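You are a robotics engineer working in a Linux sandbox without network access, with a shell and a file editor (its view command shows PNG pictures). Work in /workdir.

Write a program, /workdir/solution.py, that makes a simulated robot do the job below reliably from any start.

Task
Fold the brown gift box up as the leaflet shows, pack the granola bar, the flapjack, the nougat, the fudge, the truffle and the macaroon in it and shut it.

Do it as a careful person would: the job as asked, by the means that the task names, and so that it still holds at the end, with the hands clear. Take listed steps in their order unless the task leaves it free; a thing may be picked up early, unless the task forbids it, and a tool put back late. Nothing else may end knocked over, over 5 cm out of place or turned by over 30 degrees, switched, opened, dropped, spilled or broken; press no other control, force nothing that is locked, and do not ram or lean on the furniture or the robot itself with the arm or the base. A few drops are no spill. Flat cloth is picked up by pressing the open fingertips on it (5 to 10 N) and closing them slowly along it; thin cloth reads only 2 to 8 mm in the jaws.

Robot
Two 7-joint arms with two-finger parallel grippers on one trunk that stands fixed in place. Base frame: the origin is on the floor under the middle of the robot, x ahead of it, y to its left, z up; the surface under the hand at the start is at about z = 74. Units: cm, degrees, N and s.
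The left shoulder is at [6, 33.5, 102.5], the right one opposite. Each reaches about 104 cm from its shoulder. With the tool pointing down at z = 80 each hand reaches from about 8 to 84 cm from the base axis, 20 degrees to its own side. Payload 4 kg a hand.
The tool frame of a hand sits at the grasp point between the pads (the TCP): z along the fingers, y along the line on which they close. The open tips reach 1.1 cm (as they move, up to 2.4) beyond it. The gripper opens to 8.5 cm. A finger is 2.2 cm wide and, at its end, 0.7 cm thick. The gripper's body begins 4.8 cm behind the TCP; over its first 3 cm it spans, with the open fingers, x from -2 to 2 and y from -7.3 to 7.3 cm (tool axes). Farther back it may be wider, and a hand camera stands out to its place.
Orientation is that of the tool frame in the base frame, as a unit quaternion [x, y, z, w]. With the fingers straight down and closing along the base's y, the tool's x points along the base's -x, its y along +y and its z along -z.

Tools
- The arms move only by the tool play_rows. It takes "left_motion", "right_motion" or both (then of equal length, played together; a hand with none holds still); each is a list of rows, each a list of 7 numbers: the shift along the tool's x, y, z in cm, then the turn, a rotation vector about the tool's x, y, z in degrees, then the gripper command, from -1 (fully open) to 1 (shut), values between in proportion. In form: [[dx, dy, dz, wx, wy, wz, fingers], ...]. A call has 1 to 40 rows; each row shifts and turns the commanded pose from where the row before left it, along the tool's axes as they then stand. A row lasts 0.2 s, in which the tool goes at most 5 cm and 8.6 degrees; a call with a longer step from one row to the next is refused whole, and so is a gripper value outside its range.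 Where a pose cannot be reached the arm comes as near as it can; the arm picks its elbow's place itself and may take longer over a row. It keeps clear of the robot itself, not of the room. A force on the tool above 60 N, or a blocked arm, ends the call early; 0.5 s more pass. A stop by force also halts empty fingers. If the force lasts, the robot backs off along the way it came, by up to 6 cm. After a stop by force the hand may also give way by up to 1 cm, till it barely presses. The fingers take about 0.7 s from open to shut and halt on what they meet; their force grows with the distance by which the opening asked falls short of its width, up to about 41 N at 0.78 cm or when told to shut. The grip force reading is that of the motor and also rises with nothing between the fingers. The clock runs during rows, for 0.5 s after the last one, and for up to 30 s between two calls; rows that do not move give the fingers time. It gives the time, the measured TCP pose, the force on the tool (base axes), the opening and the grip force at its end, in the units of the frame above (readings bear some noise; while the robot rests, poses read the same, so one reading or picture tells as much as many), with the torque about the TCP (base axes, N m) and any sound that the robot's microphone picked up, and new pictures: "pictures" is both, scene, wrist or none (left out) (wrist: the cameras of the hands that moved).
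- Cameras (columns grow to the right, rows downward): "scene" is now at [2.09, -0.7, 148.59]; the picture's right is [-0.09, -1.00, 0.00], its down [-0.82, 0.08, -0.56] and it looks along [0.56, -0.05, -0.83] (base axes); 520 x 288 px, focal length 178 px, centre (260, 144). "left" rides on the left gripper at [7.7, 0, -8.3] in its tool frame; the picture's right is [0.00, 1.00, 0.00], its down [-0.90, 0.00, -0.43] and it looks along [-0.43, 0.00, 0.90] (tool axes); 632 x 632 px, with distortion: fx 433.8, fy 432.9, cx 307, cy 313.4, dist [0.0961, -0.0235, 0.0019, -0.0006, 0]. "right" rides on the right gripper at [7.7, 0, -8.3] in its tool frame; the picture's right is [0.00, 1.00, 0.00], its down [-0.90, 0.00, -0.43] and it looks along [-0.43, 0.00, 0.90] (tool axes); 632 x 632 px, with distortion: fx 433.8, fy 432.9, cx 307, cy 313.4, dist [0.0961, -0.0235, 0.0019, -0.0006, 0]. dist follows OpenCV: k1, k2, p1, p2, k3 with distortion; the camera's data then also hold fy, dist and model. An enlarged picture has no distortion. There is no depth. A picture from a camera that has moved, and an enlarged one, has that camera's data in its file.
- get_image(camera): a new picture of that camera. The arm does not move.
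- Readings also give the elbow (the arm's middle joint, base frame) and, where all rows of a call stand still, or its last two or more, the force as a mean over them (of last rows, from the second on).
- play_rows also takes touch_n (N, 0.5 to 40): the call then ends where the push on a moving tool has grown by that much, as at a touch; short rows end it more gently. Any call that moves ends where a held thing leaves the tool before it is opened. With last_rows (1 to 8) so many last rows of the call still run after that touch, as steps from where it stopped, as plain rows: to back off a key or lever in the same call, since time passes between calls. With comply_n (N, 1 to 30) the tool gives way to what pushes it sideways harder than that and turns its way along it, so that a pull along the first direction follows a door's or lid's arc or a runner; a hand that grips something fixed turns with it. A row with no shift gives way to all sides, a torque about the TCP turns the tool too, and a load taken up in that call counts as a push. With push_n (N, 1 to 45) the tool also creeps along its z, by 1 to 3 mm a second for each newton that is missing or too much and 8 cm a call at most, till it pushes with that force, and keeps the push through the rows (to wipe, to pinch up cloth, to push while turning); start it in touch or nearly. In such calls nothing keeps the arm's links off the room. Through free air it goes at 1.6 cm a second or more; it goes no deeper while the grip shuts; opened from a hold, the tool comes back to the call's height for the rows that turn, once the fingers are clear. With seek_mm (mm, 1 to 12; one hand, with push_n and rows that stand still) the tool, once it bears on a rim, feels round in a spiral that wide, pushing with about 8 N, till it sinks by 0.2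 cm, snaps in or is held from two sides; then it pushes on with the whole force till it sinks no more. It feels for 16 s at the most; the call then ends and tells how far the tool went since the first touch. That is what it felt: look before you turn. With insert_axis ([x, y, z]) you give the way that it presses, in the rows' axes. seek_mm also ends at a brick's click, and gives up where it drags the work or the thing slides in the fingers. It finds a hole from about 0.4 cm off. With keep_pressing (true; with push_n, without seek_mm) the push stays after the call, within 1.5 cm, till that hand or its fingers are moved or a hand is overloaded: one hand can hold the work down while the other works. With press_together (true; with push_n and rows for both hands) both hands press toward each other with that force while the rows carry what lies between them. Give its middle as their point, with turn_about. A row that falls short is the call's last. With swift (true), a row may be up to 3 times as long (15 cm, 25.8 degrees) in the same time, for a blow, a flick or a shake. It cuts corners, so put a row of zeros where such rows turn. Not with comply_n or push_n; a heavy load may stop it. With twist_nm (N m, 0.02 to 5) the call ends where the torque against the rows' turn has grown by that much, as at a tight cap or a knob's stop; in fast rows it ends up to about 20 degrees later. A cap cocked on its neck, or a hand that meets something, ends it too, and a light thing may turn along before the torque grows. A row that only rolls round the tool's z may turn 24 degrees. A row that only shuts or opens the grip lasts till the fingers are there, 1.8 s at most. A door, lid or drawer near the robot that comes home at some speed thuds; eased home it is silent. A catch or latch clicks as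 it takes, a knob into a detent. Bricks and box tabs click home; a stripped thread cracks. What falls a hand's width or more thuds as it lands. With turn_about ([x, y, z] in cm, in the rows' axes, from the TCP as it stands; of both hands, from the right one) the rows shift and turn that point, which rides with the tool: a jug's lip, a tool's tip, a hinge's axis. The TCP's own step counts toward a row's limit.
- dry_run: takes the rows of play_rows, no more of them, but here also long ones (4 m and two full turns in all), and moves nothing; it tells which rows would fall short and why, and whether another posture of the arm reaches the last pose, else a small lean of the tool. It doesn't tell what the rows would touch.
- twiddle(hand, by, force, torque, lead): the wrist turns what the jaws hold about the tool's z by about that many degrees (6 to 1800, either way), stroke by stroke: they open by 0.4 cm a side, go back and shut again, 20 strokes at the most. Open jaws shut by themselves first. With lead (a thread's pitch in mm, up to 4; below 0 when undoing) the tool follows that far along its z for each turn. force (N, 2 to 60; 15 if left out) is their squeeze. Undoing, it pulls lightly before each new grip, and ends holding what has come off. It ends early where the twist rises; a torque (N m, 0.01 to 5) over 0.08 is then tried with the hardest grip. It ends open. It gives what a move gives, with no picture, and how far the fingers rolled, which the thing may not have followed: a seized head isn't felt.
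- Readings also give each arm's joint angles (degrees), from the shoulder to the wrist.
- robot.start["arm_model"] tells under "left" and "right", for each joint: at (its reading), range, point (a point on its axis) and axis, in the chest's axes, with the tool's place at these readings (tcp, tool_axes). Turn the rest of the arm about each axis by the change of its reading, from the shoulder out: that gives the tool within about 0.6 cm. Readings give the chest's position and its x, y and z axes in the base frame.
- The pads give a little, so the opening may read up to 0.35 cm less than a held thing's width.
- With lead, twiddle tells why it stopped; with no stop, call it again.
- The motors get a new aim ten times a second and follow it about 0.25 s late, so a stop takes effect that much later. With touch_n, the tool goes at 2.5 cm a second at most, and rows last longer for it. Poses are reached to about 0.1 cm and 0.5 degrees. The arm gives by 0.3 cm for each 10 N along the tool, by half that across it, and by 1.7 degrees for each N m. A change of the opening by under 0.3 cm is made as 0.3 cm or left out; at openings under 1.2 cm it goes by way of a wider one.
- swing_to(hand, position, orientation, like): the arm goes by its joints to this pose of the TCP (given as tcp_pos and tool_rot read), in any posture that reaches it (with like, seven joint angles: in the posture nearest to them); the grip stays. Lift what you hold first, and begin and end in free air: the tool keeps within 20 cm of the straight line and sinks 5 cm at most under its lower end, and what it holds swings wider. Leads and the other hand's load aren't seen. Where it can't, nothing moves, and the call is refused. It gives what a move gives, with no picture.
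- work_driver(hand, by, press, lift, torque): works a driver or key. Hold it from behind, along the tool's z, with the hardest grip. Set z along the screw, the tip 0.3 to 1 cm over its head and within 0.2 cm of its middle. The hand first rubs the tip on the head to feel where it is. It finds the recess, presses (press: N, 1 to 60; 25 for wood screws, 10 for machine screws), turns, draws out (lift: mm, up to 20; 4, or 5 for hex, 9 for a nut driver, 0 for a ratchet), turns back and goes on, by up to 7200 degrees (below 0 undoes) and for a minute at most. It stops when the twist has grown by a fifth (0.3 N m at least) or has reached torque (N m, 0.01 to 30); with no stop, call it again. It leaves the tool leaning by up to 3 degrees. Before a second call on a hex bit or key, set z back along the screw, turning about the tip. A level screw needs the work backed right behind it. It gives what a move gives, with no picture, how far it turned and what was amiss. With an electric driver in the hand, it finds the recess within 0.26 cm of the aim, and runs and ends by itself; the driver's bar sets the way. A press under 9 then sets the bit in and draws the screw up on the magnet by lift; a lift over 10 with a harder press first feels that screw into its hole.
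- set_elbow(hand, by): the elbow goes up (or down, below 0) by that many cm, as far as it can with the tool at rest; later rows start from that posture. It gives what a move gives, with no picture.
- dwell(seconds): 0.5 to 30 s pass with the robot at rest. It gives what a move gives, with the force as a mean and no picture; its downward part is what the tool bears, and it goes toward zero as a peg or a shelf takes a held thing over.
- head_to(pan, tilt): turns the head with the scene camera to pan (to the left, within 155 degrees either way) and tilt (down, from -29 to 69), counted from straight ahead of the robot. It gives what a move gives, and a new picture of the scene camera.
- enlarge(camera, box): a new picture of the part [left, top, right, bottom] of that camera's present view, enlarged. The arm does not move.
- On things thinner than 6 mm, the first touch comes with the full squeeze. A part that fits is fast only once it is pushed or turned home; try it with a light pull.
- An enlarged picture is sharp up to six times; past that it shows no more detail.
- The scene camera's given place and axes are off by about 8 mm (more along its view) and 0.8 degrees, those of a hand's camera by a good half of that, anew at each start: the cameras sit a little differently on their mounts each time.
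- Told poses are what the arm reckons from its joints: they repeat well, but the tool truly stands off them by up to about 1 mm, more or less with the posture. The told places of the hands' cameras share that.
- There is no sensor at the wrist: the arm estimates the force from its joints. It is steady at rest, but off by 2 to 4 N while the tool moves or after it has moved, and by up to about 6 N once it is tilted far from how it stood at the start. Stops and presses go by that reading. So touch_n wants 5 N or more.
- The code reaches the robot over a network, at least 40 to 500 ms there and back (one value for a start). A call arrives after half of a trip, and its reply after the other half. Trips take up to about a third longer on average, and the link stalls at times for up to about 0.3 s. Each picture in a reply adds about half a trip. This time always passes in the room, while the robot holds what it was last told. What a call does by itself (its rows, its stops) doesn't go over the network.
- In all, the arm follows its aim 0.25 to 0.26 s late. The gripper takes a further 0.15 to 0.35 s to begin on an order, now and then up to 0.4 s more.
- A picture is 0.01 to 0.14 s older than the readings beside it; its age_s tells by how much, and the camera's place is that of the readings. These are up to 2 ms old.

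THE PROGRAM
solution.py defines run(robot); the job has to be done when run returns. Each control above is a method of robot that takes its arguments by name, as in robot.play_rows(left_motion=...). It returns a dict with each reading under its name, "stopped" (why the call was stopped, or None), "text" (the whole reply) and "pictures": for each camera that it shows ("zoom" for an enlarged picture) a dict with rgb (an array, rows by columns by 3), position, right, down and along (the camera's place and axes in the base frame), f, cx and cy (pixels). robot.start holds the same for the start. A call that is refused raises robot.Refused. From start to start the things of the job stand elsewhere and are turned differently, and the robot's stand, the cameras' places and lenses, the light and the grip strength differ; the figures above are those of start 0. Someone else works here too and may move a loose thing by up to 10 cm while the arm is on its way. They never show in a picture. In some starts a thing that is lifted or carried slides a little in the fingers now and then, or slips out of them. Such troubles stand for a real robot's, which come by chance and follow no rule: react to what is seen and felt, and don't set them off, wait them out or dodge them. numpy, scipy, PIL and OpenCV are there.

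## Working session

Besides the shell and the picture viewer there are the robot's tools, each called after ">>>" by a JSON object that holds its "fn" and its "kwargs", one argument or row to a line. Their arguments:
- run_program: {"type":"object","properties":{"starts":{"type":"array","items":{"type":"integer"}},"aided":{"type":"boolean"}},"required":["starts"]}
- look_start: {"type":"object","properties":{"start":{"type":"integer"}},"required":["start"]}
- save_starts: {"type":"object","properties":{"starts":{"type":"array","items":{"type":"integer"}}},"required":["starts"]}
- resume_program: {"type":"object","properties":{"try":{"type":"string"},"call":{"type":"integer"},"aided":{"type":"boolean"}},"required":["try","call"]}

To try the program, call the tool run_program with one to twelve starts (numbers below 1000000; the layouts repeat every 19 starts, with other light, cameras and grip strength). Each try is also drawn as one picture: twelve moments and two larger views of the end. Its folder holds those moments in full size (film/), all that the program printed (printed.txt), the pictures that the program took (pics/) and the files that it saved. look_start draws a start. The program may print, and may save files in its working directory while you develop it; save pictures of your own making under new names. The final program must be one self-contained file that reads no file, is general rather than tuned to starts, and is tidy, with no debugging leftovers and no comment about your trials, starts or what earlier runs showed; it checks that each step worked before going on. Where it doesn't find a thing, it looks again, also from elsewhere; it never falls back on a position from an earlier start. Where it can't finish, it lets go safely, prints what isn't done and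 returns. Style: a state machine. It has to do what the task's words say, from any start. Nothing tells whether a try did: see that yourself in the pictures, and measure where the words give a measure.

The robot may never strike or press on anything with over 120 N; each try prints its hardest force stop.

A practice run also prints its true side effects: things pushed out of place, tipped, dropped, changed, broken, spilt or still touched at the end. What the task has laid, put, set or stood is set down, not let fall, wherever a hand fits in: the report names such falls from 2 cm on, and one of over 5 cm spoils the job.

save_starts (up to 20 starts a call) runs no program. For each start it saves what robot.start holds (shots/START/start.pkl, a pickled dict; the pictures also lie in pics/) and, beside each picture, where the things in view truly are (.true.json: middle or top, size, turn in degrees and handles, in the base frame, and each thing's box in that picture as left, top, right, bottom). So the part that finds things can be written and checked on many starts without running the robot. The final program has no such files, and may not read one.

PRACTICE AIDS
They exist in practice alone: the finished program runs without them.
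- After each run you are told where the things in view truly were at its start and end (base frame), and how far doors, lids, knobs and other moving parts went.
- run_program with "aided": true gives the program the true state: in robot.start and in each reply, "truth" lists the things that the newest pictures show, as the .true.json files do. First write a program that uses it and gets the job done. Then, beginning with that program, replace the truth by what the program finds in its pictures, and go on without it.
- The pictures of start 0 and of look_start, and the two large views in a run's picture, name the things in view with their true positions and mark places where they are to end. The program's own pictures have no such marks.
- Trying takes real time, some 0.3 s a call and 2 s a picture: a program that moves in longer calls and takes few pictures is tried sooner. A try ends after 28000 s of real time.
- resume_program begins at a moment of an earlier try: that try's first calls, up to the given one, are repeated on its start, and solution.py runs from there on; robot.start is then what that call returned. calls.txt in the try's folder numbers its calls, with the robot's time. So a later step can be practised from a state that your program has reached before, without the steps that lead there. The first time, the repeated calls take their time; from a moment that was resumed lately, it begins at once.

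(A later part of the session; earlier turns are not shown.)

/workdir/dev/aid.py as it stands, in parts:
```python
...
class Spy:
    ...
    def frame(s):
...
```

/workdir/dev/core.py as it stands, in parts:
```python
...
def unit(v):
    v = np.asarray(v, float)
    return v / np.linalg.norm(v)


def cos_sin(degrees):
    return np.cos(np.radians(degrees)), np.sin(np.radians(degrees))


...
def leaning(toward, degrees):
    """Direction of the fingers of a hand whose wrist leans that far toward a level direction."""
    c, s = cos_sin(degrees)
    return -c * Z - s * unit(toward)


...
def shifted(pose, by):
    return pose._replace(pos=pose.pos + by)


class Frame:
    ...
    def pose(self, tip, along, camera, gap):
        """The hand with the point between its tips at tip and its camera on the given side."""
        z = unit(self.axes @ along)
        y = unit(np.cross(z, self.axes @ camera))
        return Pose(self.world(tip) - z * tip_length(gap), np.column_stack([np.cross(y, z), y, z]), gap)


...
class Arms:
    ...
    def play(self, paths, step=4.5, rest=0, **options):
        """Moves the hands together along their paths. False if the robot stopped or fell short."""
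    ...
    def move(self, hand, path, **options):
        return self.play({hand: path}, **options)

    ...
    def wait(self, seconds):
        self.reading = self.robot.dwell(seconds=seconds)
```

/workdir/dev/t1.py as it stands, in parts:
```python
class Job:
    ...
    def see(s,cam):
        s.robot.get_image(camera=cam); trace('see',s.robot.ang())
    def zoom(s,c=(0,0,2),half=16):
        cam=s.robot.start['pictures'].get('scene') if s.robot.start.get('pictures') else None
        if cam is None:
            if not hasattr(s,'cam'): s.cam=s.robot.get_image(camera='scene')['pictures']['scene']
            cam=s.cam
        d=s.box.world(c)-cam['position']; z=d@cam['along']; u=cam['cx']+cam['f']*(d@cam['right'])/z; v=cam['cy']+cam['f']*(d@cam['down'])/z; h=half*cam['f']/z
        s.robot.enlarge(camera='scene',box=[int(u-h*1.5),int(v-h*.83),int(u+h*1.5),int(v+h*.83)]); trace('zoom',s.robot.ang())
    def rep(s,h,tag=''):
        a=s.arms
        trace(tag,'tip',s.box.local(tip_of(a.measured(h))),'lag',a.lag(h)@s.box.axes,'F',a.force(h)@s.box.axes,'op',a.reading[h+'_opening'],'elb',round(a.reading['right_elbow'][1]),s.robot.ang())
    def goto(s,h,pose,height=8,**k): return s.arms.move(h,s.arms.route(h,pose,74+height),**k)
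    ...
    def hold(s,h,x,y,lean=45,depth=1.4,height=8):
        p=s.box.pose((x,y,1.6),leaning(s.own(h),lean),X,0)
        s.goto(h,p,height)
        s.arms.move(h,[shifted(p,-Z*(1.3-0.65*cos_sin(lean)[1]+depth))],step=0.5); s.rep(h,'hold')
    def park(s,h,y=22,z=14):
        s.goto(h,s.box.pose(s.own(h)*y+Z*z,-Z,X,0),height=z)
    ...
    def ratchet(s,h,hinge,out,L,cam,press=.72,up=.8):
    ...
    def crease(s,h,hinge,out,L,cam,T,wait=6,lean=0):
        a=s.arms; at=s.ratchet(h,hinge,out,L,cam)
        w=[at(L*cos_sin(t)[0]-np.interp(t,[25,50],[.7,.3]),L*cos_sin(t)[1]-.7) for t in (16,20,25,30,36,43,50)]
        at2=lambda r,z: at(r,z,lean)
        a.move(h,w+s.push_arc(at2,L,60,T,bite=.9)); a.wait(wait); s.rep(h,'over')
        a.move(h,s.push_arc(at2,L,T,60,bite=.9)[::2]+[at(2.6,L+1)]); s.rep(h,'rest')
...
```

```bash
cd /workdir && dev/pr 220 | sed -E 's/ (fw|iw|lfe|rfe|wt)=[0-9]+//g'; d=runs/$(ls runs | tail -1); dev/mont 2 1 $d/pics/*zoom.png
```

```text
== /workdir/runs/029_start9
hold tip [-0.02 11.06  0.17] lag [-0.03  0.06  1.57] F [-6.79 -8.29 28.2 ] op 0.0 elb -10 #2 t=356 lbe=88 llw=81 ls=89 lf=87 rlw=79 rs=89 box [40.0, -3.1, 74.1] 3.0 0
over tip [ 6.44 25.05  1.51] lag [0.01 0.04 0.21] F [2.73 0.57 1.4 ] op 0.0 elb -10 #5 t=369 lbe=88 llw=81 ls=89 lf=87 rlw=157 rs=89 box [40.0, -3.1, 74.1] 3.0 0
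rest tip [11.76 24.96  4.98] lag [-0.14 -0.05 -0.02] F [ 0.18  1.79 -1.1 ] op 0.0 elb -10 #6 t=372 lbe=88 llw=81 ls=89 lf=87 rlw=93 rs=89 box [40.0, -3.1, 74.1] 3.0 0
over tip [-6.33 24.98  1.48] lag [ 0.08 -0.03  0.18] F [-2.03  1.5   3.2 ] op 0.0 elb -10 #9 t=386 lbe=88 llw=157 ls=89 lf=87 rlw=93 rs=89 box [40.0, -3.0, 74.1] 3.0 0
rest tip [-11.94  25.02   5.09] lag [-0.04  0.01  0.09] F [-0.39  0.22 -1.6 ] op 0.0 elb -10 #10 t=388 lbe=88 llw=94 ls=89 lf=87 rlw=93 rs=89 box [40.0, -3.0, 74.1] 3.0 0
hold tip [-2.01 -4.35  0.21] lag [-0.02  0.16  1.21] F [-5.23 -2.66 25.  ] op 0.0 elb -18 #13 t=396 lbe=88 llw=94 ls=89 lf=87 rlw=93 rs=89 box [40.0, -3.0, 74.1] 3.0 0
edge tip [ 0.12 29.73  0.04] lag [-0.    0.36  0.24] F [1.25 9.55 5.7 ] op 3.99 elb -18 #15 t=402 lbe=88 llw=94 ls=89 lf=94 rlw=93 rs=89 box [40.0, -3.0, 74.1] 3.0 0
B in tip [-0.25 29.62  0.23] lag [-0.12  0.37  0.04] F [-2.04  7.7  -1.4 ] op 3.99 elb -18 #16 t=406 lbe=88 llw=94 ls=89 l=3 lf=97 rlw=93 rs=89 box [40.0, -3.0, 74.1] 3.0 0
back up tip [-0.08  9.14 18.78] lag [-0.08 -0.    0.08] F [-0.08  0.4  -1.3 ] op 3.99 elb -18 #17 t=412 bw=82 lbe=89 llw=94 ls=89 l=12 lf=88 rlw=93 rs=89 box [40.1, -3.0, 74.1] 3.0 0
held tip [-0.06  7.03 18.36] lag [-0.06 -0.04  0.09] F [0.23 0.59 0.3 ] op 0.0 elb -18 #19 t=420 bw=90 lbe=90 llw=94 ls=89 l=9 lf=88 rlw=93 rs=89 box [40.1, -3.0, 74.1] 3.0 0
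back tip [-0.09 23.52 11.92] lag [-0.09  0.    0.12] F [-0.13 -0.59 -1.4 ] op 0.0 elb -18 #20 t=422 bw=44 lbe=88 llw=94 ls=89 l=2 lf=88 rlw=93 rs=89 box [40.1, -3.0, 74.1] 3.0 0
up tip [-0.02  9.54 16.51] lag [-0.02 -0.02  0.06] F [-0.66  0.83 -1.4 ] op 0.0 elb -30 #24 t=431 bw=85 lbe=89 llw=94 ls=89 l=7 lf=88 rlw=93 rs=89 box [40.1, -2.9, 74.2] 2.0 0
shut 20 tip [-0.    5.31 15.96] lag [-0.   -0.04  0.15] F [-0.35  1.12  0.6 ] op 0.0 elb -30 #25 t=433 bw=90 lbe=90 llw=94 ls=89 l=18 lf=88 rlw=93 rs=89 box [40.1, -2.9, 74.3] 2.0 1
shut 35 tip [ 0.02  2.45 14.53] lag [ 0.02 -0.02  0.07] F [-0.61  1.93  0.  ] op 0.0 elb -30 #26 t=435 bw=90 lbe=90 llw=94 ls=89 l=34 lf=88 rlw=93 rs=89 box [40.2, -2.9, 74.3] 2.0 1
shut 42 tip [-0.03  1.21 13.75] lag [-0.03 -0.06  0.15] F [-0.52  1.73  0.2 ] op 0.0 elb -30 #27 t=436 bw=90 lbe=90 llw=94 ls=89 l=40 lf=88 rlw=93 rs=89 box [40.2, -2.8, 74.4] 2.0 2
shut 49 tip [ 0.02  0.17 12.68] lag [ 0.02 -0.06  0.07] F [-0.91  2.04 -0.3 ] op 0.0 elb -30 #28 t=438 bw=90 lbe=90 llw=94 ls=89 l=48 lf=88 rlw=93 rs=89 box [40.2, -2.9, 74.3] 2.0 1
shut 56 tip [ 0.04 -0.66 11.61] lag [ 0.04 -0.01  0.1 ] F [-0.01  2.    0.5 ] op 0.0 elb -30 #29 t=439 bw=90 lbe=90 llw=94 ls=89 l=55 lf=88 rlw=93 rs=89 box [40.2, -2.9, 74.3] 2.0 1
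zoom #31 t=439 bw=90 lbe=90 llw=94 ls=89 l=54 lf=88 rlw=93 box [40.2, -2.9, 74.3] 2.0 1
free tip [ 0.05 -0.67 11.64] lag [ 0.05 -0.03  0.13] F [0.26 1.19 0.9 ] op 0.0 elb -33 #32 t=443 bw=90 lbe=90 llw=94 ls=89 l=53 lf=88 rlw=93 box [40.2, -3.3, 74.1] 2.0 0
72 tip [-0.04 -2.15  8.62] lag [-0.03 -0.01  0.19] F [ 0.02  0.4  -0.2 ] op 0.0 elb -33 #33 t=445 bw=90 lbe=90 llw=94 ls=89 l=69 lf=88 rlw=93 box [40.2, -3.7, 74.1] 2.0 0
zoom #34 t=445 bw=90 lbe=90 llw=94 ls=89 l=69 lf=88 rlw=93 rs=89 box [40.2, -3.7, 74.1] 2.0 0
tuck tip [ -0.16 -12.1    5.42] lag [-0.16  0.11 -0.01] F [-1.72 -2.62 -2.  ] op 8.45 elb -30 #35 t=448 bw=90 lbe=90 llw=94 ls=89 l=69 lf=116 rlw=93 rs=89 box [40.2, -3.7, 74.1] 2.0 0
zoom #36 t=448 bw=90 lbe=90 llw=94 ls=89 l=69 lf=116 rlw=93 rs=89 box [40.2, -3.7, 74.1] 2.0 0
78 tip [ 0.01 -2.44  7.57] lag [0.01 0.02 0.3 ] F [-0.11  2.01  3.  ] op 0.0 elb -30 #37 t=451 bw=90 lbe=90 llw=94 ls=89 l=76 lf=113 rlw=93 rs=89 box [40.2, -3.7, 74.1] 2.0 0
78 tip [-0.02 -2.48  7.43] lag [-0.02 -0.02  0.16] F [ 0.43  0.58 -0.8 ] op 0.0 elb -29 #38 t=452 bw=90 lbe=90 llw=94 ls=89 l=77 lf=97 rlw=93 rs=89 box [40.2, -3.7, 74.1] 2.0 0
shut 84 tip [ 0.04 -2.68  6.49] lag [ 0.05 -0.06  0.19] F [0.1 0.1 0.7] op 0.0 elb -29 #39 t=454 bw=90 lbe=90 llw=94 ls=89 l=82 lf=96 rlw=93 rs=89 box [40.2, -4.0, 74.1] 1.0 0
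shut 88 tip [-0.03 -2.73  5.64] lag [-0.02 -0.04  0.14] F [ 0.15  1.09 -0.1 ] op 0.0 elb -29 #40 t=455 bw=90 lbe=90 llw=94 ls=89 l=86 lf=93 rlw=93 rs=89 box [40.2, -4.0, 74.1] 1.0 0
shut 90 tip [-0.05 -2.76  5.24] lag [-0.04 -0.05  0.14] F [-0.96 -1.26  1.4 ] op 0.0 elb -29 #41 t=456 bw=90 lbe=90 llw=94 ls=89 l=89 lf=92 rlw=93 rs=89 box [40.2, -4.0, 74.1] 1.0 0
shut 93 tip [-0.02 -2.75  4.65] lag [-0.01 -0.06  0.15] F [-1.26  0.86  1.  ] op 0.0 elb -29 #42 t=458 bw=90 lbe=90 llw=94 ls=89 l=92 lf=88 rlw=93 rs=89 box [40.2, -4.0, 74.1] 1.0 0
off tip [ 0.03 -2.51  7.26] lag [ 0.04 -0.01  0.17] F [-1.41 -0.23  0.3 ] op 0.0 elb -29 #44 t=469 bw=86 lbe=89 llw=93 ls=89 l=82 lf=92 rlw=93 rs=89 box [40.2, -4.0, 74.1] 1.0 0
zoom #47 t=483 bw=86 lbe=89 llw=93 ls=89 l=82 lf=92 rlw=93 rs=89 box [40.2, -4.0, 74.2] 1.0 0
```

View /workdir/tmp/a.png

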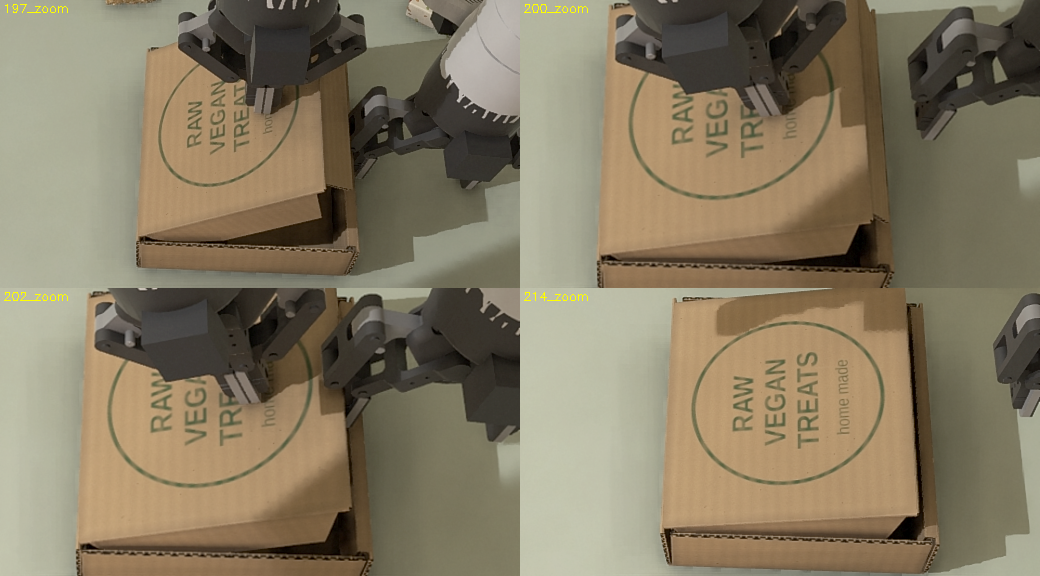

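```bash
cd /workdir
cat > dev/e13.py <<'E'
def lidpose(s,l,d=13.5,lean=0,bw=90):
    c,n=cos_sin(bw+l); cb,nb=cos_sin(bw)
    y=8.15+4.8*cb+d*c+.15*n; z=.15+4.8*nb+d*n-.15*c
    off=np.interp(bw+l-lean,[90,135],[1.25,.65])
    return s.box.pose((0,y+off*cos_sin(lean)[0],z-off*cos_sin(lean)[1]),leaning(Y,lean),X,0)
def back(s,y,z,lean=0):
    c,n=cos_sin(lean)
    return s.box.pose((0,y-5.5*c,z-5.5*n),leaning(-Y,lean),X,8.5)
def step7(s):
    a=s.arms; h='left'
    def two(ra,za,rb,zb,dy=0):
        pa=np.array([ra,24.25+dy,za]); pb=np.array([rb,18.95+dy,zb]); u=unit(pb-pa)
        along=unit(-Z+u*u[2]); n=np.cross(u,along); n*=np.sign(n[0])
        return s.box.pose((pa+pb)/2+n*1.1,along,n,4.)
    L=12.2
    s.goto(h,two(L+.8,1.2,L+1.4,1.2),7)
    a.move(h,[two(L+.8,-.2,L+1.4,-.2),two(L-.45,-.2,L+.15,-.2)],step=.4,rest=1); s.rep(h,'edge')
    lag=a.lag(h)@s.box.axes; R=L+lag[0]-.38-.55; z=lag[2]-.2
    a.move(h,[two(R+.1,z-.1,R+.7,z-.1),two(R+.1,z+1.6,R+.7,z+.15),two(R+.1,z+1.6,R+.1,z+.15),two(R+.7,z+1.6,R,z+.15),two(R+.7,z+.15,R,z+.15)],step=.2,rest=1); s.rep(h,'B in')
    P=lambda t,d=0: two(R+.7+d-min(t,25)*.006,z+10.5*cos_sin(t)[1]-.75,R+d-min(t,25)*.006,z+10.5*cos_sin(t)[1]-.75,10.5*cos_sin(t)[0]-10.5)
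    for ts in ((7,10,15,20,25),(30,35,40,45),(52,60,68,75),(83,91)):
        a.move(h,[P(t) for t in ts],rest=1); s.rep(h,'lift')
    s.zoom((0,6,8),16)
    a.move(h,[P(t) for t in range(85,10,-10)]); s.rep(h,'lower')
    a.move(h,[P(15,2)]); s.rep(h,'off')
def run(robot):
    s=Job(robot); a=s.arms; h='left'
    s.park('right',6,10); s.park('left',20,10); s.box=s.robot.frame()
    s.hold('right',-2,1.5,lean=0,depth=2); s.box=s.robot.frame()
    step7(s)
    s.goto('left',s.box.pose((0,23,14),-Z,X,0),14)
    p=s.box.pose((0,25.4,1.6),leaning(Y,45),X,0)
    a.move('left',[s.box.pose((0,24.5,7),-Z,X,0),p],step=2); s.rep('left','down')
    a.move('left',[shifted(p,-Z*(1.3-0.46+1.6))],step=.5); s.rep('left','hold'); a.wait(5)
    a.move('right',[s.box.pose((-2,2,5),-Z,X,0),s.box.pose((0,3,10),-Z,X,0),s.box.pose((0,6,14),-Z,X,0)],step=1); s.rep('right','let go'); s.zoom((0,8,5),16)
    for sg in (1,-1):
        s.crease('right',X*sg*8.2+Y*21.9,X*sg,4.,sg,162)
    s.hold('right',0,16.5,lean=0,depth=1.5); s.park('left',34,10)
    s.crease('left',Y*28.26,Y,4.,1,117,lean=0); s.park('left',34,16)
    a.move('right',[s.box.pose((0,16,4),-Z,X,0),s.box.pose((0,14,9),-Z,X,0),s.box.pose((0,8,14),-Z,X,0)],step=.6); s.rep('right','let go')
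    s.hold('right',-2,-4.5,lean=0,depth=1.3); s.box=s.robot.frame(); s.zoom((0,8,5),16); L=20.26
    nar=lambda r,z: s.box.pose((0,8.15+1.1+r,z),-Z,Y,0)
    s.goto(h,nar(L+3,.3),10)
    a.move(h,[nar(L-.3,.3)],step=.5); s.rep(h,'touch')
    a.move(h,[nar(L*cos_sin(t)[0]-np.interp(t,[20,45],[.3,.0]),max(.3,L*cos_sin(t)[1]-2)) for t in np.linspace(6,90,26)],rest=1); s.rep(h,'back up')
    a.move(h,[lidpose(s,0),lidpose(s,10)]); a.wait(4); s.rep(h,'held')
    a.move(h,[lidpose(s,0,bw=b) for b in (80,70,60,50,40)]); s.rep(h,'back')
    s.goto('right',s.box.pose((0,-14,9),-Z,X,0),8); a.move('right',[back(s,-9,7,10)],rest=3); a.move('right',[back(s,-9,2,10),back(s,-8.3,2,10)])
    a.move(h,[lidpose(s,0,d=d,bw=b) for b,d in ((50,13.5),(60,13.5),(70,13),(80,12.3),(90,11.5))]); s.rep(h,'up')
    for l in (20,35,42,49,56):
        a.move(h,[lidpose(s,l,11.5)],step=1,rest=1); s.rep(h,f'shut {l}')
    s.zoom((0,-1,8),13)
    a.move('right',[back(s,-11.5,3,10),back(s,-11.5,6.4,10)],step=1); s.rep(h,'free')
    a.move(h,[lidpose(s,64,11.5,10),lidpose(s,74,11.5,20)],step=1,rest=1); s.rep(h,'74')
    a.move('right',[back(s,-7.1,6.4,10)],step=.5,rest=1); s.rep('right','tuck'); s.zoom((0,-3,6),10)
    a.play({h:[lidpose(s,80,11.5,20)],'right':[back(s,-7.4,5.6,10)]},step=.4,rest=1); s.rep(h,'80')
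    a.move('right',[back(s,-14,7,0)]); s.rep(h,'80')
    for l in (84,88,90,93):
        a.move(h,[lidpose(s,l,11.5,20)],step=.5,rest=1); s.rep(h,f'shut {l}')
    a.wait(8); a.move(h,[lidpose(s,80,11.5,20)],step=.5,rest=2); s.rep(h,'off'); s.park(h,20,22); a.wait(10); s.zoom((0,0,5),11)
E
dev/mk dev/e13.py
```

```text
(no output)
```

>>> {"fn": "resume_program", "kwargs": {
  "try": "023_start9",
  "call": 76,
  "aided": true
}}

```text
start 9: the program ran to its end; ended at 443 s after 78 calls; force stops 0; side effects: none; picture: runs/030_start9/film.png
truly, at the start (base frame, cm): brown gift box middle [39.9, -2.8, 74.1], turned 2.0 degrees; granola bar middle [65.5, 21.9, 74.8], turned 134.0 degrees; brown gift box inside top [39.9, -2.6, 74.3], turned 2.0 degrees; flapjack middle [58.9, 7.9, 74.9], turned 7.0 degrees; nougat middle [57.1, -19.9, 75.0], turned 150.0 degrees; fudge middle [67.4, -6.0, 75.0], turned 7.0 degrees; truffle middle [64.5, -23.3, 75.1], turned 149.0 degrees; macaroon middle [60.0, -6.2, 75.1], turned 59.0 degrees; brown gift box back wall middle [39.6, 7.8, 74.1], turned to -0.0 degrees (shut 90.0, open 0.0); brown gift box lid middle [39.3, 17.8, 74.1], turned to 0.0 degrees (shut 90.0, open 0.0); brown gift box right lid wing middle [49.3, 18.4, 74.1], turned to 0.0 degrees (shut 90.0, open 0.0); brown gift box right back ear middle [50.6, 8.0, 74.1], turned to 0.0 degrees (shut 90.0, open 0.0); brown gift box inner wall middle [40.3, -18.8, 74.1], turned to 0.0 degrees (shut 90.0, open 0.0); brown gift box wall top middle [40.3, -16.1, 74.1], turned to -0.0 degrees (shut 90.0, open 0.0); brown gift box lid flap middle [39.0, 27.4, 74.1], turned to 0.0 degrees (shut 90.0, open 0.0); brown gift box left lid wing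 middle [29.2, 17.9, 74.1], turned to 0.0 degrees (shut 90.0, open 0.0)
truly, at the end (base frame, cm): brown gift box middle [40.2, -4.6, 74.1], turned 3.0 degrees; brown gift box inside top [40.2, -4.4, 74.3], turned 3.0 degrees; nougat middle [57.1, -19.9, 75.0], turned 150.0 degrees; fudge middle [67.4, -6.0, 75.0], turned 7.0 degrees; truffle middle [64.5, -23.3, 75.1], turned 149.0 degrees; macaroon middle [60.0, -6.2, 75.1], turned 59.0 degrees; brown gift box wall top middle [40.6, -12.5, 79.0], turned to 80.5 degrees (shut 90.0, open 0.0); brown gift box front wall middle [40.7, -12.8, 76.6], turned to 89.5 degrees (shut 90.0, open 0.0); brown gift box inner wall middle [40.6, -12.1, 76.7], turned to 98.5 degrees (shut 90.0, open 0.0); brown gift box lid flap middle [39.6, 5.9, 94.3], turned to -44.6 degrees (shut 90.0, open 0.0); brown gift box left front ear middle [34.9, -12.8, 76.6], turned to 89.6 degrees (shut 90.0, open 0.0); brown gift box right front ear middle [46.4, -12.1, 76.6], turned to 89.6 degrees (shut 90.0, open 0.0); brown gift box lid middle [39.6, 5.8, 85.2], turned to 52.5 degrees (shut 90.0, open 0.0); brown gift box right lid wing middle [47.9, 4.4, 85.2], turned to 90.5 degrees (shut 90.0, open 0.0); brown gift box left lid wing middle [31.6, 3.5, 85.2], turned to 92.0 degrees (shut 90.0, open 0.0); brown gift box left side middle [31.5, -5.1, 76.6], turned to 89.6 degrees (shut 90.0, open 0.0)
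truly, parts that move: brown gift box back wall turns from 90 (shut) to 0 (open) degrees: -0 at the start, -0 to 90.5 on the way, 86.4 at the end; brown gift box lid turns from 90 (shut) to 0 (open) degrees: 0 at the start, -3.2 to 94.4 on the way, 52.5 at the end; brown gift box right lid wing turns from 90 (shut) to 0 (open) degrees: 0 at the start, -0.7 to 155.1 on the way, 90.5 at the end; brown gift box right back ear turns from 90 (shut) to 0 (open) degrees: 0 at the start, 0 to 87.3 on the way, 87.2 at the end; brown gift box inner wall turns from 90 (shut) to 0 (open) degrees: 0 at the start, 0 to 98.6 on the way, 98.5 at the end; brown gift box wall top turns from 90 (shut) to 0 (open) degrees: -0 at the start, -0 to 80.5 on the way, 80.5 at the end; brown gift box lid flap turns from 90 (shut) to 0 (open) degrees: 0 at the start, -101.7 to 113.6 on the way, -44.6 at the end; brown gift box left lid wing turns from 90 (shut) to 0 (open) degrees: 0 at the start, 0 to 157.5 on the way, 92 at the end
```

```bash
cd /workdir && dev/pr 220 | sed -E 's/ (fw|iw|lfe|rfe|wt|ls|rs|lbe|rbe)=[0-9]+//g; s/ op [0-9.]+//'; d=runs/$(ls runs | tail -1); dev/mont 2 1 $d/pics/*zoom.png
```

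```text
== /workdir/runs/030_start9
STOP None ['left'] [(array([-0.  ,  0.47, -1.15]), [26.9, 24.8, 0.5, 116.3, 1.2, 39.9, -29.8], [21.99, 25.48, 140.7])]
hold tip [-1.92  1.53  0.19] lag [0.06 0.01 1.89] F [-7.66 -9.   38.  ] elb -15 #4 t=221 box [39.9, -3.2, 74.1] 2.0 0
edge tip [13.54 21.77  0.04] lag [0.37 0.04 0.24] F [5.21 2.6  3.2 ] elb -15 #6 t=227 box [39.9, -3.2, 74.1] 2.0 0
B in tip [13.42 21.54  0.28] lag [0.3  0.07 0.09] F [ 6.   -0.14 -0.4 ] elb -15 #7 t=231 bw=3 l=1 box [39.9, -3.1, 74.1] 3.0 0
lift tip [13.35 20.66  3.79] lag [0.38 0.18 0.06] F [ 6.76  1.34 -1.5 ] elb -15 #8 t=233 bw=17 l=7 box [39.9, -3.0, 74.1] 3.0 0
lift tip [13.34 18.58  6.76] lag [0.38 0.19 0.05] F [ 6.05  3.67 -1.7 ] elb -15 #9 t=235 bw=35 l=8 box [39.9, -3.0, 74.1] 3.0 0
lift tip [12.9  13.74  9.48] lag [-0.04  0.06  0.05] F [-0.39  0.32  0.  ] elb -15 #10 t=237 bw=10 l=-3 box [39.9, -3.0, 74.1] 3.0 0
lift tip [12.87 10.83  9.79] lag [-0.08  0.05  0.  ] F [-1.38  0.45 -0.6 ] elb -15 #11 t=238 bw=10 l=-3 box [39.9, -3.0, 74.1] 3.0 0
zoom #13 t=238 bw=10 box [39.9, -3.0, 74.1] 3.0 0
lower tip [12.95 21.24  1.99] lag [-0.05  0.14 -0.02] F [-0.89  0.34 -0.3 ] elb -15 #14 t=242 bw=10 box [40.0, -3.0, 74.1] 3.0 0
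off tip [14.93 21.16  1.97] lag [-0.07  0.06 -0.04] F [-0.37  0.82 -1.  ] elb -15 #15 t=243 bw=10 box [40.0, -3.0, 74.1] 3.0 0
down tip [-0.01 25.42  1.59] lag [-0.01  0.02 -0.01] F [ 0.33  0.69 -1.6 ] elb -15 #17 t=250 bw=5 l=-3 box [40.0, -3.0, 74.1] 3.0 0
hold tip [-0.01 25.46  0.61] lag [-0.01  0.07  1.43] F [-0.02  4.5  39.1 ] elb -15 #18 t=252 box [40.0, -3.0, 74.1] 3.0 0
let go tip [ 0.04  5.99 14.05] lag [ 0.03 -0.03  0.05] F [-0.48  0.62 -2.6 ] elb -18 #20 t=263 bw=1 box [40.0, -3.0, 74.3] 3.0 1
zoom #21 t=263 bw=1 box [40.0, -3.0, 74.3] 3.0 1
edge tip [13.49 21.77  0.01] lag [ 0.32 -0.01  0.21] F [ 4.09 -0.36 -0.8 ] elb -4 #23 t=269 bw=1 box [40.0, -3.0, 74.3] 3.0 1
B in tip [13.38 21.88  0.25] lag [ 0.67 -0.15  0.09] F [ 8.79  2.06 -3.  ] elb -4 #24 t=273 bw=1 rlw=11 box [39.9, -3.0, 74.3] 3.0 1
over tip [ 6.43 21.88  1.56] lag [ 0.08 -0.03  0.3 ] F [-0.04 -1.1   3.1 ] elb -4 #26 t=285 bw=2 rlw=155 box [39.9, -3.0, 74.4] 2.0 1
rest tip [11.95 21.84  5.09] lag [ 0.11 -0.06  0.08] F [ 1.79 -0.27  0.1 ] elb -5 #27 t=287 bw=2 rlw=92 box [39.9, -3.0, 74.4] 2.0 1
edge tip [-13.61  22.05  -0.  ] lag [-0.46  0.03  0.2 ] F [-7.59 -2.2   3.5 ] elb -3 #29 t=293 bw=2 rlw=92 box [39.9, -3.0, 74.4] 2.0 1
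B in tip [-13.54  21.75   0.01] lag [-0.71 -0.02 -0.14] F [-8.87 -1.55  0.2 ] elb -4 #30 t=296 bw=2 llw=8 rlw=92 box [39.9, -3.0, 74.4] 3.0 1
over tip [-6.4 22.   1.5] lag [0.08 0.09 0.25] F [-1.47 -1.64  2.  ] elb -4 #32 t=308 bw=2 llw=158 rlw=92 box [39.9, -3.0, 74.4] 3.0 1
rest tip [-11.94  21.91   5.12] lag [ 0.04 -0.    0.12] F [-0.28 -1.99  0.3 ] elb -6 #33 t=311 bw=2 llw=93 rlw=92 box [39.9, -3.0, 74.4] 3.0 1
hold tip [ 0.09 16.5   0.17] lag [ 0.08 -0.    1.37] F [-4.81 -7.72 20.6 ] elb -7 #35 t=315 bw=2 llw=93 rlw=92 box [39.9, -3.0, 74.4] 3.0 1
edge tip [ 0.13 33.79  0.03] lag [0.01 0.58 0.23] F [ 0.47 11.89  6.1 ] elb -7 #38 t=325 bw=2 llw=93 rlw=92 box [40.0, -2.9, 74.4] 3.0 2
B in tip [-0.23 33.68  0.1 ] lag [-0.1   0.66 -0.08] F [-1.41 12.56 -0.7 ] elb -7 #39 t=328 bw=2 llw=93 lf=10 rlw=92 box [40.1, -3.0, 74.4] 3.0 2
over tip [-0.04 28.46  3.01] lag [-0.04  0.17 -0.  ] F [-1.24  1.55  1.5 ] elb -7 #41 t=339 bw=2 llw=93 lf=114 rlw=92 box [40.1, -3.0, 74.4] 3.0 2
rest tip [-0.07 32.25  4.99] lag [-0.08  0.09 -0.04] F [-0.56  0.92 -0.9 ] elb -7 #42 t=341 bw=2 llw=93 lf=66 rlw=92 box [40.1, -3.0, 74.4] 3.0 2
let go tip [ 0.08  7.92 14.21] lag [ 0.07 -0.09  0.21] F [-0.14 -0.9  -0.5 ] elb -17 #44 t=353 bw=3 lf=66 box [40.1, -3.0, 74.1] 3.0 0
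hold tip [-1.84 -4.32  0.21] lag [0.14 0.19 1.21] F [-4.01 -0.24 21.  ] elb -18 #46 t=358 box [40.1, -3.0, 74.1] 3.0 0
zoom #47 t=358 bw=3 box [40.1, -3.0, 74.1] 3.0 0
touch tip [-0.03 29.46  0.39] lag [-0.03  0.24  0.09] F [-1.23  7.77  0.2 ] elb -18 #49 t=366 llw=93 l=-1 lf=93 box [40.1, -3.0, 74.1] 3.0 0
back up tip [-0.02  9.26 18.36] lag [-0.01  0.01  0.1 ] F [-1.53  1.58 -2.  ] elb -18 #50 t=372 llw=93 l=11 lf=66 box [40.1, -3.2, 74.1] 3.0 0
held tip [-0.02  7.11 18.36] lag [-0.01  0.03  0.09] F [-0.57  0.63 -0.2 ] elb -18 #52 t=380 llw=93 l=8 lf=66 box [40.1, -3.2, 74.1] 3.0 0
back tip [-0.01 23.58 11.93] lag [0.   0.08 0.13] F [-0.47  2.73  0.4 ] elb -18 #53 t=382 llw=93 l=2 lf=83 box [40.1, -3.2, 74.1] 3.0 0
up tip [-0.04  9.52 16.58] lag [-0.04 -0.04  0.13] F [-0.86  2.85  0.2 ] elb -34 #57 t=390 llw=93 l=6 lf=66 rlw=92 box [40.2, -4.2, 74.1] 3.0 0
shut 20 tip [-0.09  5.38 15.91] lag [-0.09  0.03  0.1 ] F [-1.06  0.85 -0.8 ] elb -34 #58 t=392 llw=93 l=13 lf=66 rlw=92 box [40.2, -4.2, 74.1] 3.0 0
shut 35 tip [-0.04  2.51 14.55] lag [-0.04  0.05  0.09] F [-1.44  1.37  0.6 ] elb -34 #59 t=394 bw=90 llw=93 l=28 lf=66 rlw=92 box [40.2, -4.2, 74.1] 3.0 0
shut 42 tip [ 0.01  1.28 13.73] lag [0.01 0.02 0.13] F [-2.   2.1 -0.6] elb -34 #60 t=395 bw=90 llw=93 l=36 lf=66 rlw=92 box [40.2, -4.2, 74.1] 3.0 0
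shut 49 tip [-0.04  0.29 12.79] lag [-0.03  0.07  0.18] F [-1.45  0.97  1.7 ] elb -34 #61 t=397 bw=90 llw=93 l=43 lf=66 rlw=92 box [40.2, -4.2, 74.1] 3.0 0
shut 56 tip [ 0.01 -0.57 11.64] lag [0.01 0.08 0.13] F [1.38 1.64 1.2 ] elb -34 #62 t=398 bw=90 llw=93 l=50 lf=66 rlw=92 box [40.2, -4.2, 74.1] 3.0 0
zoom #63 t=398 bw=90 llw=93 l=50 lf=66 rlw=92 box [40.2, -4.2, 74.1] 3.0 0
free tip [ 0.04 -0.6  11.65] lag [0.04 0.05 0.14] F [-2.48  0.52 -0.3 ] elb -33 #64 t=401 bw=90 llw=93 l=42 lf=65 rlw=92 box [40.2, -6.3, 74.1] 3.0 0
74 tip [ 0.11 -2.09  8.23] lag [0.11 0.16 0.19] F [0.47 1.48 0.1 ] elb -34 #65 t=403 bw=85 llw=92 l=74 lf=-27 rlw=91 box [40.3, -5.6, 74.1] 3.0 0
tuck tip [  0.01 -12.68   5.66] lag [ 0.01 -0.17  0.24] F [-0.79 -6.07 -0.6 ] elb -31 #66 t=406 bw=85 llw=92 l=76 lf=-98 rlw=90 box [40.2, -4.2, 74.1] 3.0 0
zoom #67 t=406 bw=85 llw=92 l=76 lf=-98 rlw=90 box [40.2, -4.2, 74.1] 3.0 0
80 tip [ 0.12 -2.48  7.13] lag [0.11 0.06 0.26] F [2.09 3.8  3.3 ] elb -31 #68 t=409 llw=92 l=82 lf=-102 rlw=90 box [40.2, -4.1, 74.1] 3.0 0
80 tip [ 0.09 -2.49  7.  ] lag [0.08 0.05 0.13] F [1.11 0.25 0.5 ] elb -29 #69 t=410 bw=87 llw=92 l=82 lf=-49 rlw=90 box [40.2, -4.1, 74.1] 3.0 0
shut 84 tip [ 0.09 -2.61  6.22] lag [0.09 0.05 0.15] F [ 0.65  1.07 -0.8 ] elb -29 #70 t=412 bw=88 llw=92 l=86 lf=-49 rlw=90 box [40.2, -4.1, 74.1] 3.0 0
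shut 88 tip [ 0.08 -2.62  5.45] lag [0.07 0.11 0.18] F [ 0.63  0.67 -0.1 ] elb -29 #71 t=413 bw=88 llw=92 l=90 lf=-49 rlw=90 box [40.2, -4.1, 74.1] 3.0 0
shut 90 tip [ 0.08 -2.73  5.14] lag [0.07 0.01 0.27] F [ 0.06 -0.8   3.1 ] elb -29 #72 t=415 bw=89 llw=92 l=91 lf=-49 rlw=90 box [40.2, -4.1, 74.1] 3.0 0
shut 93 tip [ 0.08 -2.7   4.94] lag [0.07 0.04 0.66] F [-2.11  2.   11.6 ] elb -29 #73 t=416 bw=89 llw=92 l=92 lf=-60 rlw=90 box [40.2, -4.1, 74.1] 3.0 0
off tip [ 0.06 -2.47  7.  ] lag [0.05 0.07 0.13] F [-0.07  0.7  -1.5 ] elb -29 #75 t=428 bw=86 llw=92 l=83 lf=-49 rlw=90 box [40.2, -4.1, 74.1] 3.0 0
zoom #78 t=442 llw=92 l=52 lf=-45 rlw=90 box [40.2, -4.6, 74.1] 3.0 0
```

View /workdir/tmp/a.png

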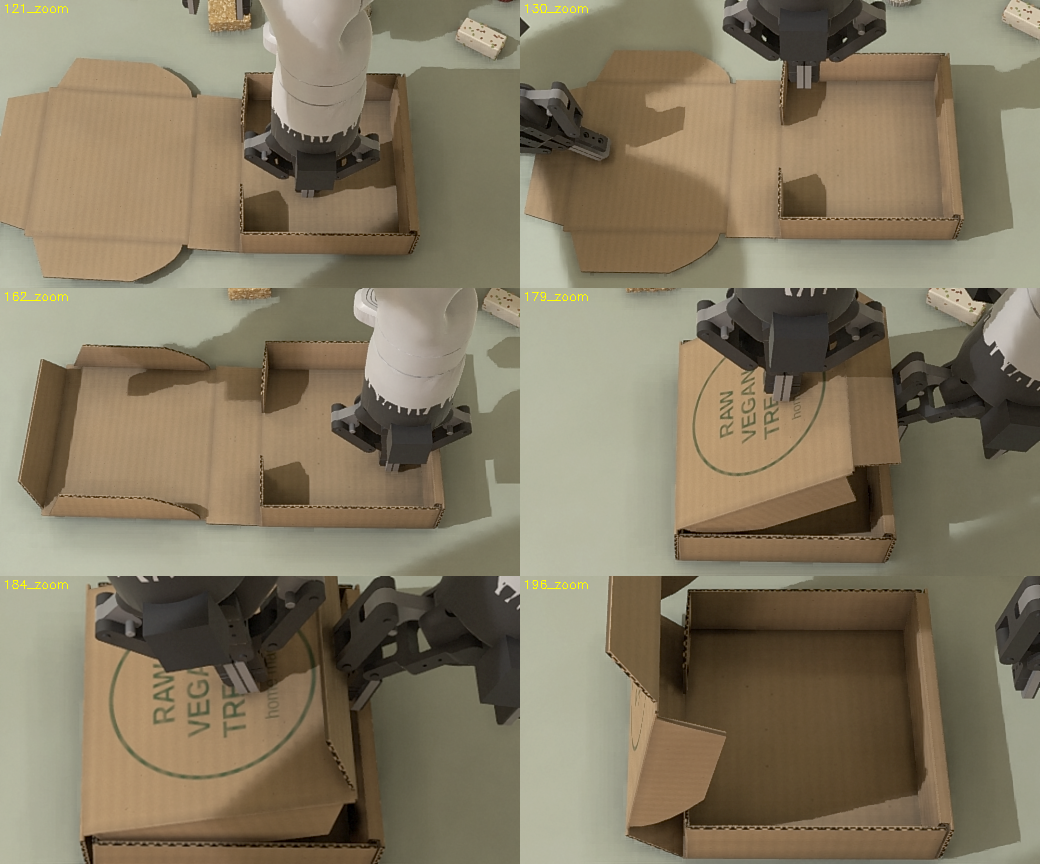

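```bash
cd /workdir
python - <<'E'
s=open('dev/e13.py').read()
head=s[:s.index('def step7')]
tail=s[s.index("    s.goto('right',s.box.pose((0,-14,9)"):]
tail=tail.replace("((50,13.5),","((30,13.5),(40,13.5),(50,13.5),").replace("back(s,-8.3,2,10)])","back(s,-8.3,2,10)]); s.rep('right','stop')")
open('dev/e14.py','w').write(head+'''def run(robot):
    s=Job(robot); a=s.arms; h='left'
    a.move(h,[lidpose(s,0,bw=b) for b in (80,70,60,50,40)]+[s.box.pose((0,33,10),-Z,X,0)]); s.rep(h,'back')
    s.goto('right',s.box.pose((0,-14,9),-Z,X,0),9); s.see('scene'); s.box=s.robot.frame()
'''+tail)
E
dev/mk dev/e14.py
```

```text
(no output)
```

>>> {"fn": "resume_program", "kwargs": {
  "try": "030_start9",
  "call": 128,
  "aided": true
}}

```text
start 9: the program ran to its end; ended at 446 s after 29 calls; force stops 0; side effects: none; picture: runs/031_start9/film.png
truly, at the start (base frame, cm): brown gift box middle [39.9, -2.8, 74.1], turned 2.0 degrees; granola bar middle [65.5, 21.9, 74.8], turned 134.0 degrees; brown gift box inside top [39.9, -2.6, 74.3], turned 2.0 degrees; flapjack middle [58.9, 7.9, 74.9], turned 7.0 degrees; nougat middle [57.1, -19.9, 75.0], turned 150.0 degrees; fudge middle [67.4, -6.0, 75.0], turned 7.0 degrees; truffle middle [64.5, -23.3, 75.1], turned 149.0 degrees; macaroon middle [60.0, -6.2, 75.1], turned 59.0 degrees; brown gift box back wall middle [39.6, 7.8, 74.1], turned to -0.0 degrees (shut 90.0, open 0.0); brown gift box lid middle [39.3, 17.8, 74.1], turned to 0.0 degrees (shut 90.0, open 0.0); brown gift box right lid wing middle [49.3, 18.4, 74.1], turned to 0.0 degrees (shut 90.0, open 0.0); brown gift box right back ear middle [50.6, 8.0, 74.1], turned to 0.0 degrees (shut 90.0, open 0.0); brown gift box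 inner wall middle [40.3, -18.8, 74.1], turned to 0.0 degrees (shut 90.0, open 0.0); brown gift box wall top middle [40.3, -16.1, 74.1], turned to -0.0 degrees (shut 90.0, open 0.0); brown gift box lid flap middle [39.0, 27.4, 74.1], turned to 0.0 degrees (shut 90.0, open 0.0); brown gift box left lid wing middle [29.2, 17.9, 74.1], turned to 0.0 degrees (shut 90.0, open 0.0)
truly, at the end (base frame, cm): brown gift box middle [40.1, -2.7, 74.1], turned 3.0 degrees; brown gift box inside top [40.1, -2.5, 74.3], turned 3.0 degrees; flapjack middle [58.9, 7.9, 74.9], turned 7.0 degrees; nougat middle [57.1, -19.9, 75.0], turned 150.0 degrees; fudge middle [67.4, -6.0, 75.0], turned 7.0 degrees; truffle middle [64.5, -23.3, 75.1], turned 149.0 degrees; macaroon middle [60.0, -6.2, 75.1], turned 59.0 degrees; brown gift box lid flap middle [39.4, 12.4, 94.0], turned to 6.0 degrees (shut 90.0, open 0.0); brown gift box wall top middle [40.5, -10.5, 79.0], turned to 80.4 degrees (shut 90.0, open 0.0); brown gift box front wall middle [40.5, -10.8, 76.6], turned to 89.5 degrees (shut 90.0, open 0.0); brown gift box inner wall middle [40.5, -10.1, 76.7], turned to 98.7 degrees (shut 90.0, open 0.0); brown gift box left front ear middle [34.8, -10.8, 76.6], turned to 89.6 degrees (shut 90.0, open 0.0); brown gift box right front ear middle [46.3, -10.2, 76.6], turned to 89.6 degrees (shut 90.0, open 0.0); brown gift box lid middle [39.5, 10.8, 84.6], turned to 41.2 degrees (shut 90.0, open 0.0); brown gift box left lid wing middle [31.5, 8.6, 85.3], turned to 92.9 degrees (shut 90.0, open 0.0); brown gift box right lid wing middle [47.7, 9.4, 85.3], turned to 91.5 degrees (shut 90.0, open 0.0)
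truly, parts that move: brown gift box back wall turns from 90 (shut) to 0 (open) degrees: -0 at the start, -0 to 90.5 on the way, 90.5 at the end; brown gift box lid turns from 90 (shut) to 0 (open) degrees: 0 at the start, -3.2 to 88.4 on the way, 41.2 at the end; brown gift box right lid wing turns from 90 (shut) to 0 (open) degrees: 0 at the start, 0 to 91.6 on the way, 91.5 at the end; brown gift box right back ear turns from 90 (shut) to 0 (open) degrees: 0 at the start, 0 to 87.3 on the way, 87.3 at the end; brown gift box inner wall turns from 90 (shut) to 0 (open) degrees: 0 at the start, 0 to 98.7 on the way, 98.7 at the end; brown gift box wall top turns from 90 (shut) to 0 (open) degrees: -0 at the start, -0 to 80.5 on the way, 80.4 at the end; brown gift box lid flap turns from 90 (shut) to 0 (open) degrees: 0 at the start, -16.8 to 113.6 on the way, 6 at the end; brown gift box left lid wing turns from 90 (shut) to 0 (open) degrees: 0 at the start, 0 to 157.5 on the way, 92.9 at the end
```

```bash
cd /workdir && dev/pr 220 | sed -E 's/ (fw|iw|lfe|rfe|wt|ls|rs|lbe|rbe)=[0-9]+//g; s/ op [0-9.]+//'; d=runs/$(ls runs | tail -1); dev/mont 2 1 $d/pics/*zoom.png
```

```text
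== /workdir/runs/031_start9
back tip [-0.07 33.01  9.91] lag [-0.08  0.02 -0.09] F [-1.18  0.36 -0.8 ] elb -18 #1 t=383 bw=41 lf=66 box [40.1, -3.2, 74.1] 3.0 0
STOP None ['right'] [(array([-0.05, -0.06, -1.06]), [19.4, 27.0, -6.1, 115.2, 3.9, 38.2, -25.1], [24.08, -27.2, 140.02])]
see #3 t=385 llw=93 lf=66 box [40.1, -3.2, 74.1] 3.0 0
stop tip [  0.04 -13.65   1.03] lag [ 0.04  0.06 -0.01] F [-0.79  0.14 -1.5 ] elb -30 #6 t=390 llw=93 lf=66 box [40.1, -3.2, 74.1] 3.0 0
up tip [ 0.03  9.53 16.47] lag [ 0.02 -0.02  0.02] F [-0.24  1.31 -0.4 ] elb -30 #7 t=393 llw=93 l=6 lf=66 rlw=92 box [40.1, -3.2, 74.1] 2.0 0
shut 20 tip [ 0.03  5.28 15.8 ] lag [ 0.02 -0.06 -0.01] F [-0.31  1.92 -1.6 ] elb -30 #8 t=395 bw=90 llw=93 l=19 lf=66 rlw=92 box [40.1, -3.1, 74.2] 2.0 1
shut 35 tip [ 0.05  2.42 14.45] lag [ 0.04 -0.04 -0.01] F [-0.61  4.03 -0.5 ] elb -30 #9 t=397 bw=90 llw=93 l=34 lf=66 rlw=92 box [40.2, -3.1, 74.3] 2.0 1
shut 42 tip [ 0.06  1.25 13.59] lag [ 0.06 -0.   -0.01] F [-2.49  0.32  0.3 ] elb -30 #10 t=399 bw=90 llw=93 l=40 lf=66 rlw=92 box [40.2, -3.1, 74.3] 2.0 1
shut 49 tip [ 0.1   0.21 12.6 ] lag [ 0.09 -0.01 -0.01] F [0.53 2.68 0.3 ] elb -30 #11 t=400 bw=90 llw=93 l=48 lf=66 rlw=92 box [40.2, -3.1, 74.4] 2.0 2
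shut 56 tip [ 0.09 -0.7  11.55] lag [ 0.08 -0.05  0.04] F [-0.57  0.63  0.  ] elb -30 #12 t=402 bw=90 llw=93 l=55 lf=66 rlw=92 box [40.3, -3.1, 74.4] 2.0 2
zoom #14 t=402 bw=90 llw=93 l=55 lf=66 box [40.3, -3.1, 74.4] 2.0 2
free tip [ 0.1  -0.72 11.59] lag [ 0.09 -0.06  0.08] F [-0.62 -0.37  0.5 ] elb -33 #15 t=405 bw=90 llw=93 l=54 lf=66 box [40.3, -3.5, 74.1] 2.0 0
74 tip [ 0.1  -2.28  8.1 ] lag [ 0.09 -0.02  0.05] F [0.43 0.58 0.1 ] elb -33 #16 t=407 llw=93 l=72 lf=66 box [40.3, -4.0, 74.1] 2.0 0
tuck tip [  0.   -12.48   5.48] lag [0.   0.04 0.04] F [-1.11 -2.35  0.  ] elb -30 #17 t=410 llw=93 l=75 lf=76 box [40.2, -2.6, 74.1] 3.0 0
zoom #18 t=410 llw=93 l=75 lf=76 box [40.2, -2.6, 74.1] 3.0 0
80 tip [ 0.13 -2.59  6.91] lag [ 0.11 -0.04  0.03] F [ 0.89 -0.24  0.3 ] elb -30 #19 t=413 llw=93 l=81 lf=66 box [40.2, -2.6, 74.1] 3.0 0
80 tip [ 0.15 -2.59  6.94] lag [ 0.13 -0.05  0.06] F [0.61 0.27 0.3 ] elb -30 #20 t=414 llw=93 l=81 lf=66 box [40.2, -2.6, 74.1] 3.0 0
shut 84 tip [ 0.21 -2.75  6.27] lag [ 0.19 -0.09  0.19] F [0.64 0.77 2.1 ] elb -29 #21 t=416 llw=93 l=84 lf=52 box [40.2, -2.7, 74.1] 3.0 0
shut 88 tip [ 0.19 -2.77  5.76] lag [ 0.17 -0.04  0.48] F [-1.62  3.78  6.5 ] elb -29 #22 t=417 llw=93 l=86 lf=32 box [40.2, -2.7, 74.1] 3.0 0
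shut 90 tip [ 0.18 -2.8   5.46] lag [ 0.16 -0.05  0.58] F [-1.83  3.59  9.6 ] elb -29 #23 t=418 llw=93 l=88 lf=12 box [40.2, -2.7, 74.1] 3.0 0
shut 93 tip [ 0.19 -2.79  5.41] lag [ 0.17 -0.05  1.13] F [-4.1  6.3 18.9] elb -29 #24 t=420 llw=93 l=88 lf=4 box [40.2, -2.7, 74.1] 3.0 0
off tip [ 0.11 -2.59  6.98] lag [ 0.09 -0.04  0.1 ] F [-0.78  0.54 -1.4 ] elb -29 #26 t=431 llw=93 l=82 lf=4 box [40.1, -2.6, 74.1] 3.0 0
zoom #29 t=445 llw=93 l=41 lf=6 rlw=92 box [40.1, -2.7, 74.1] 3.0 0
```

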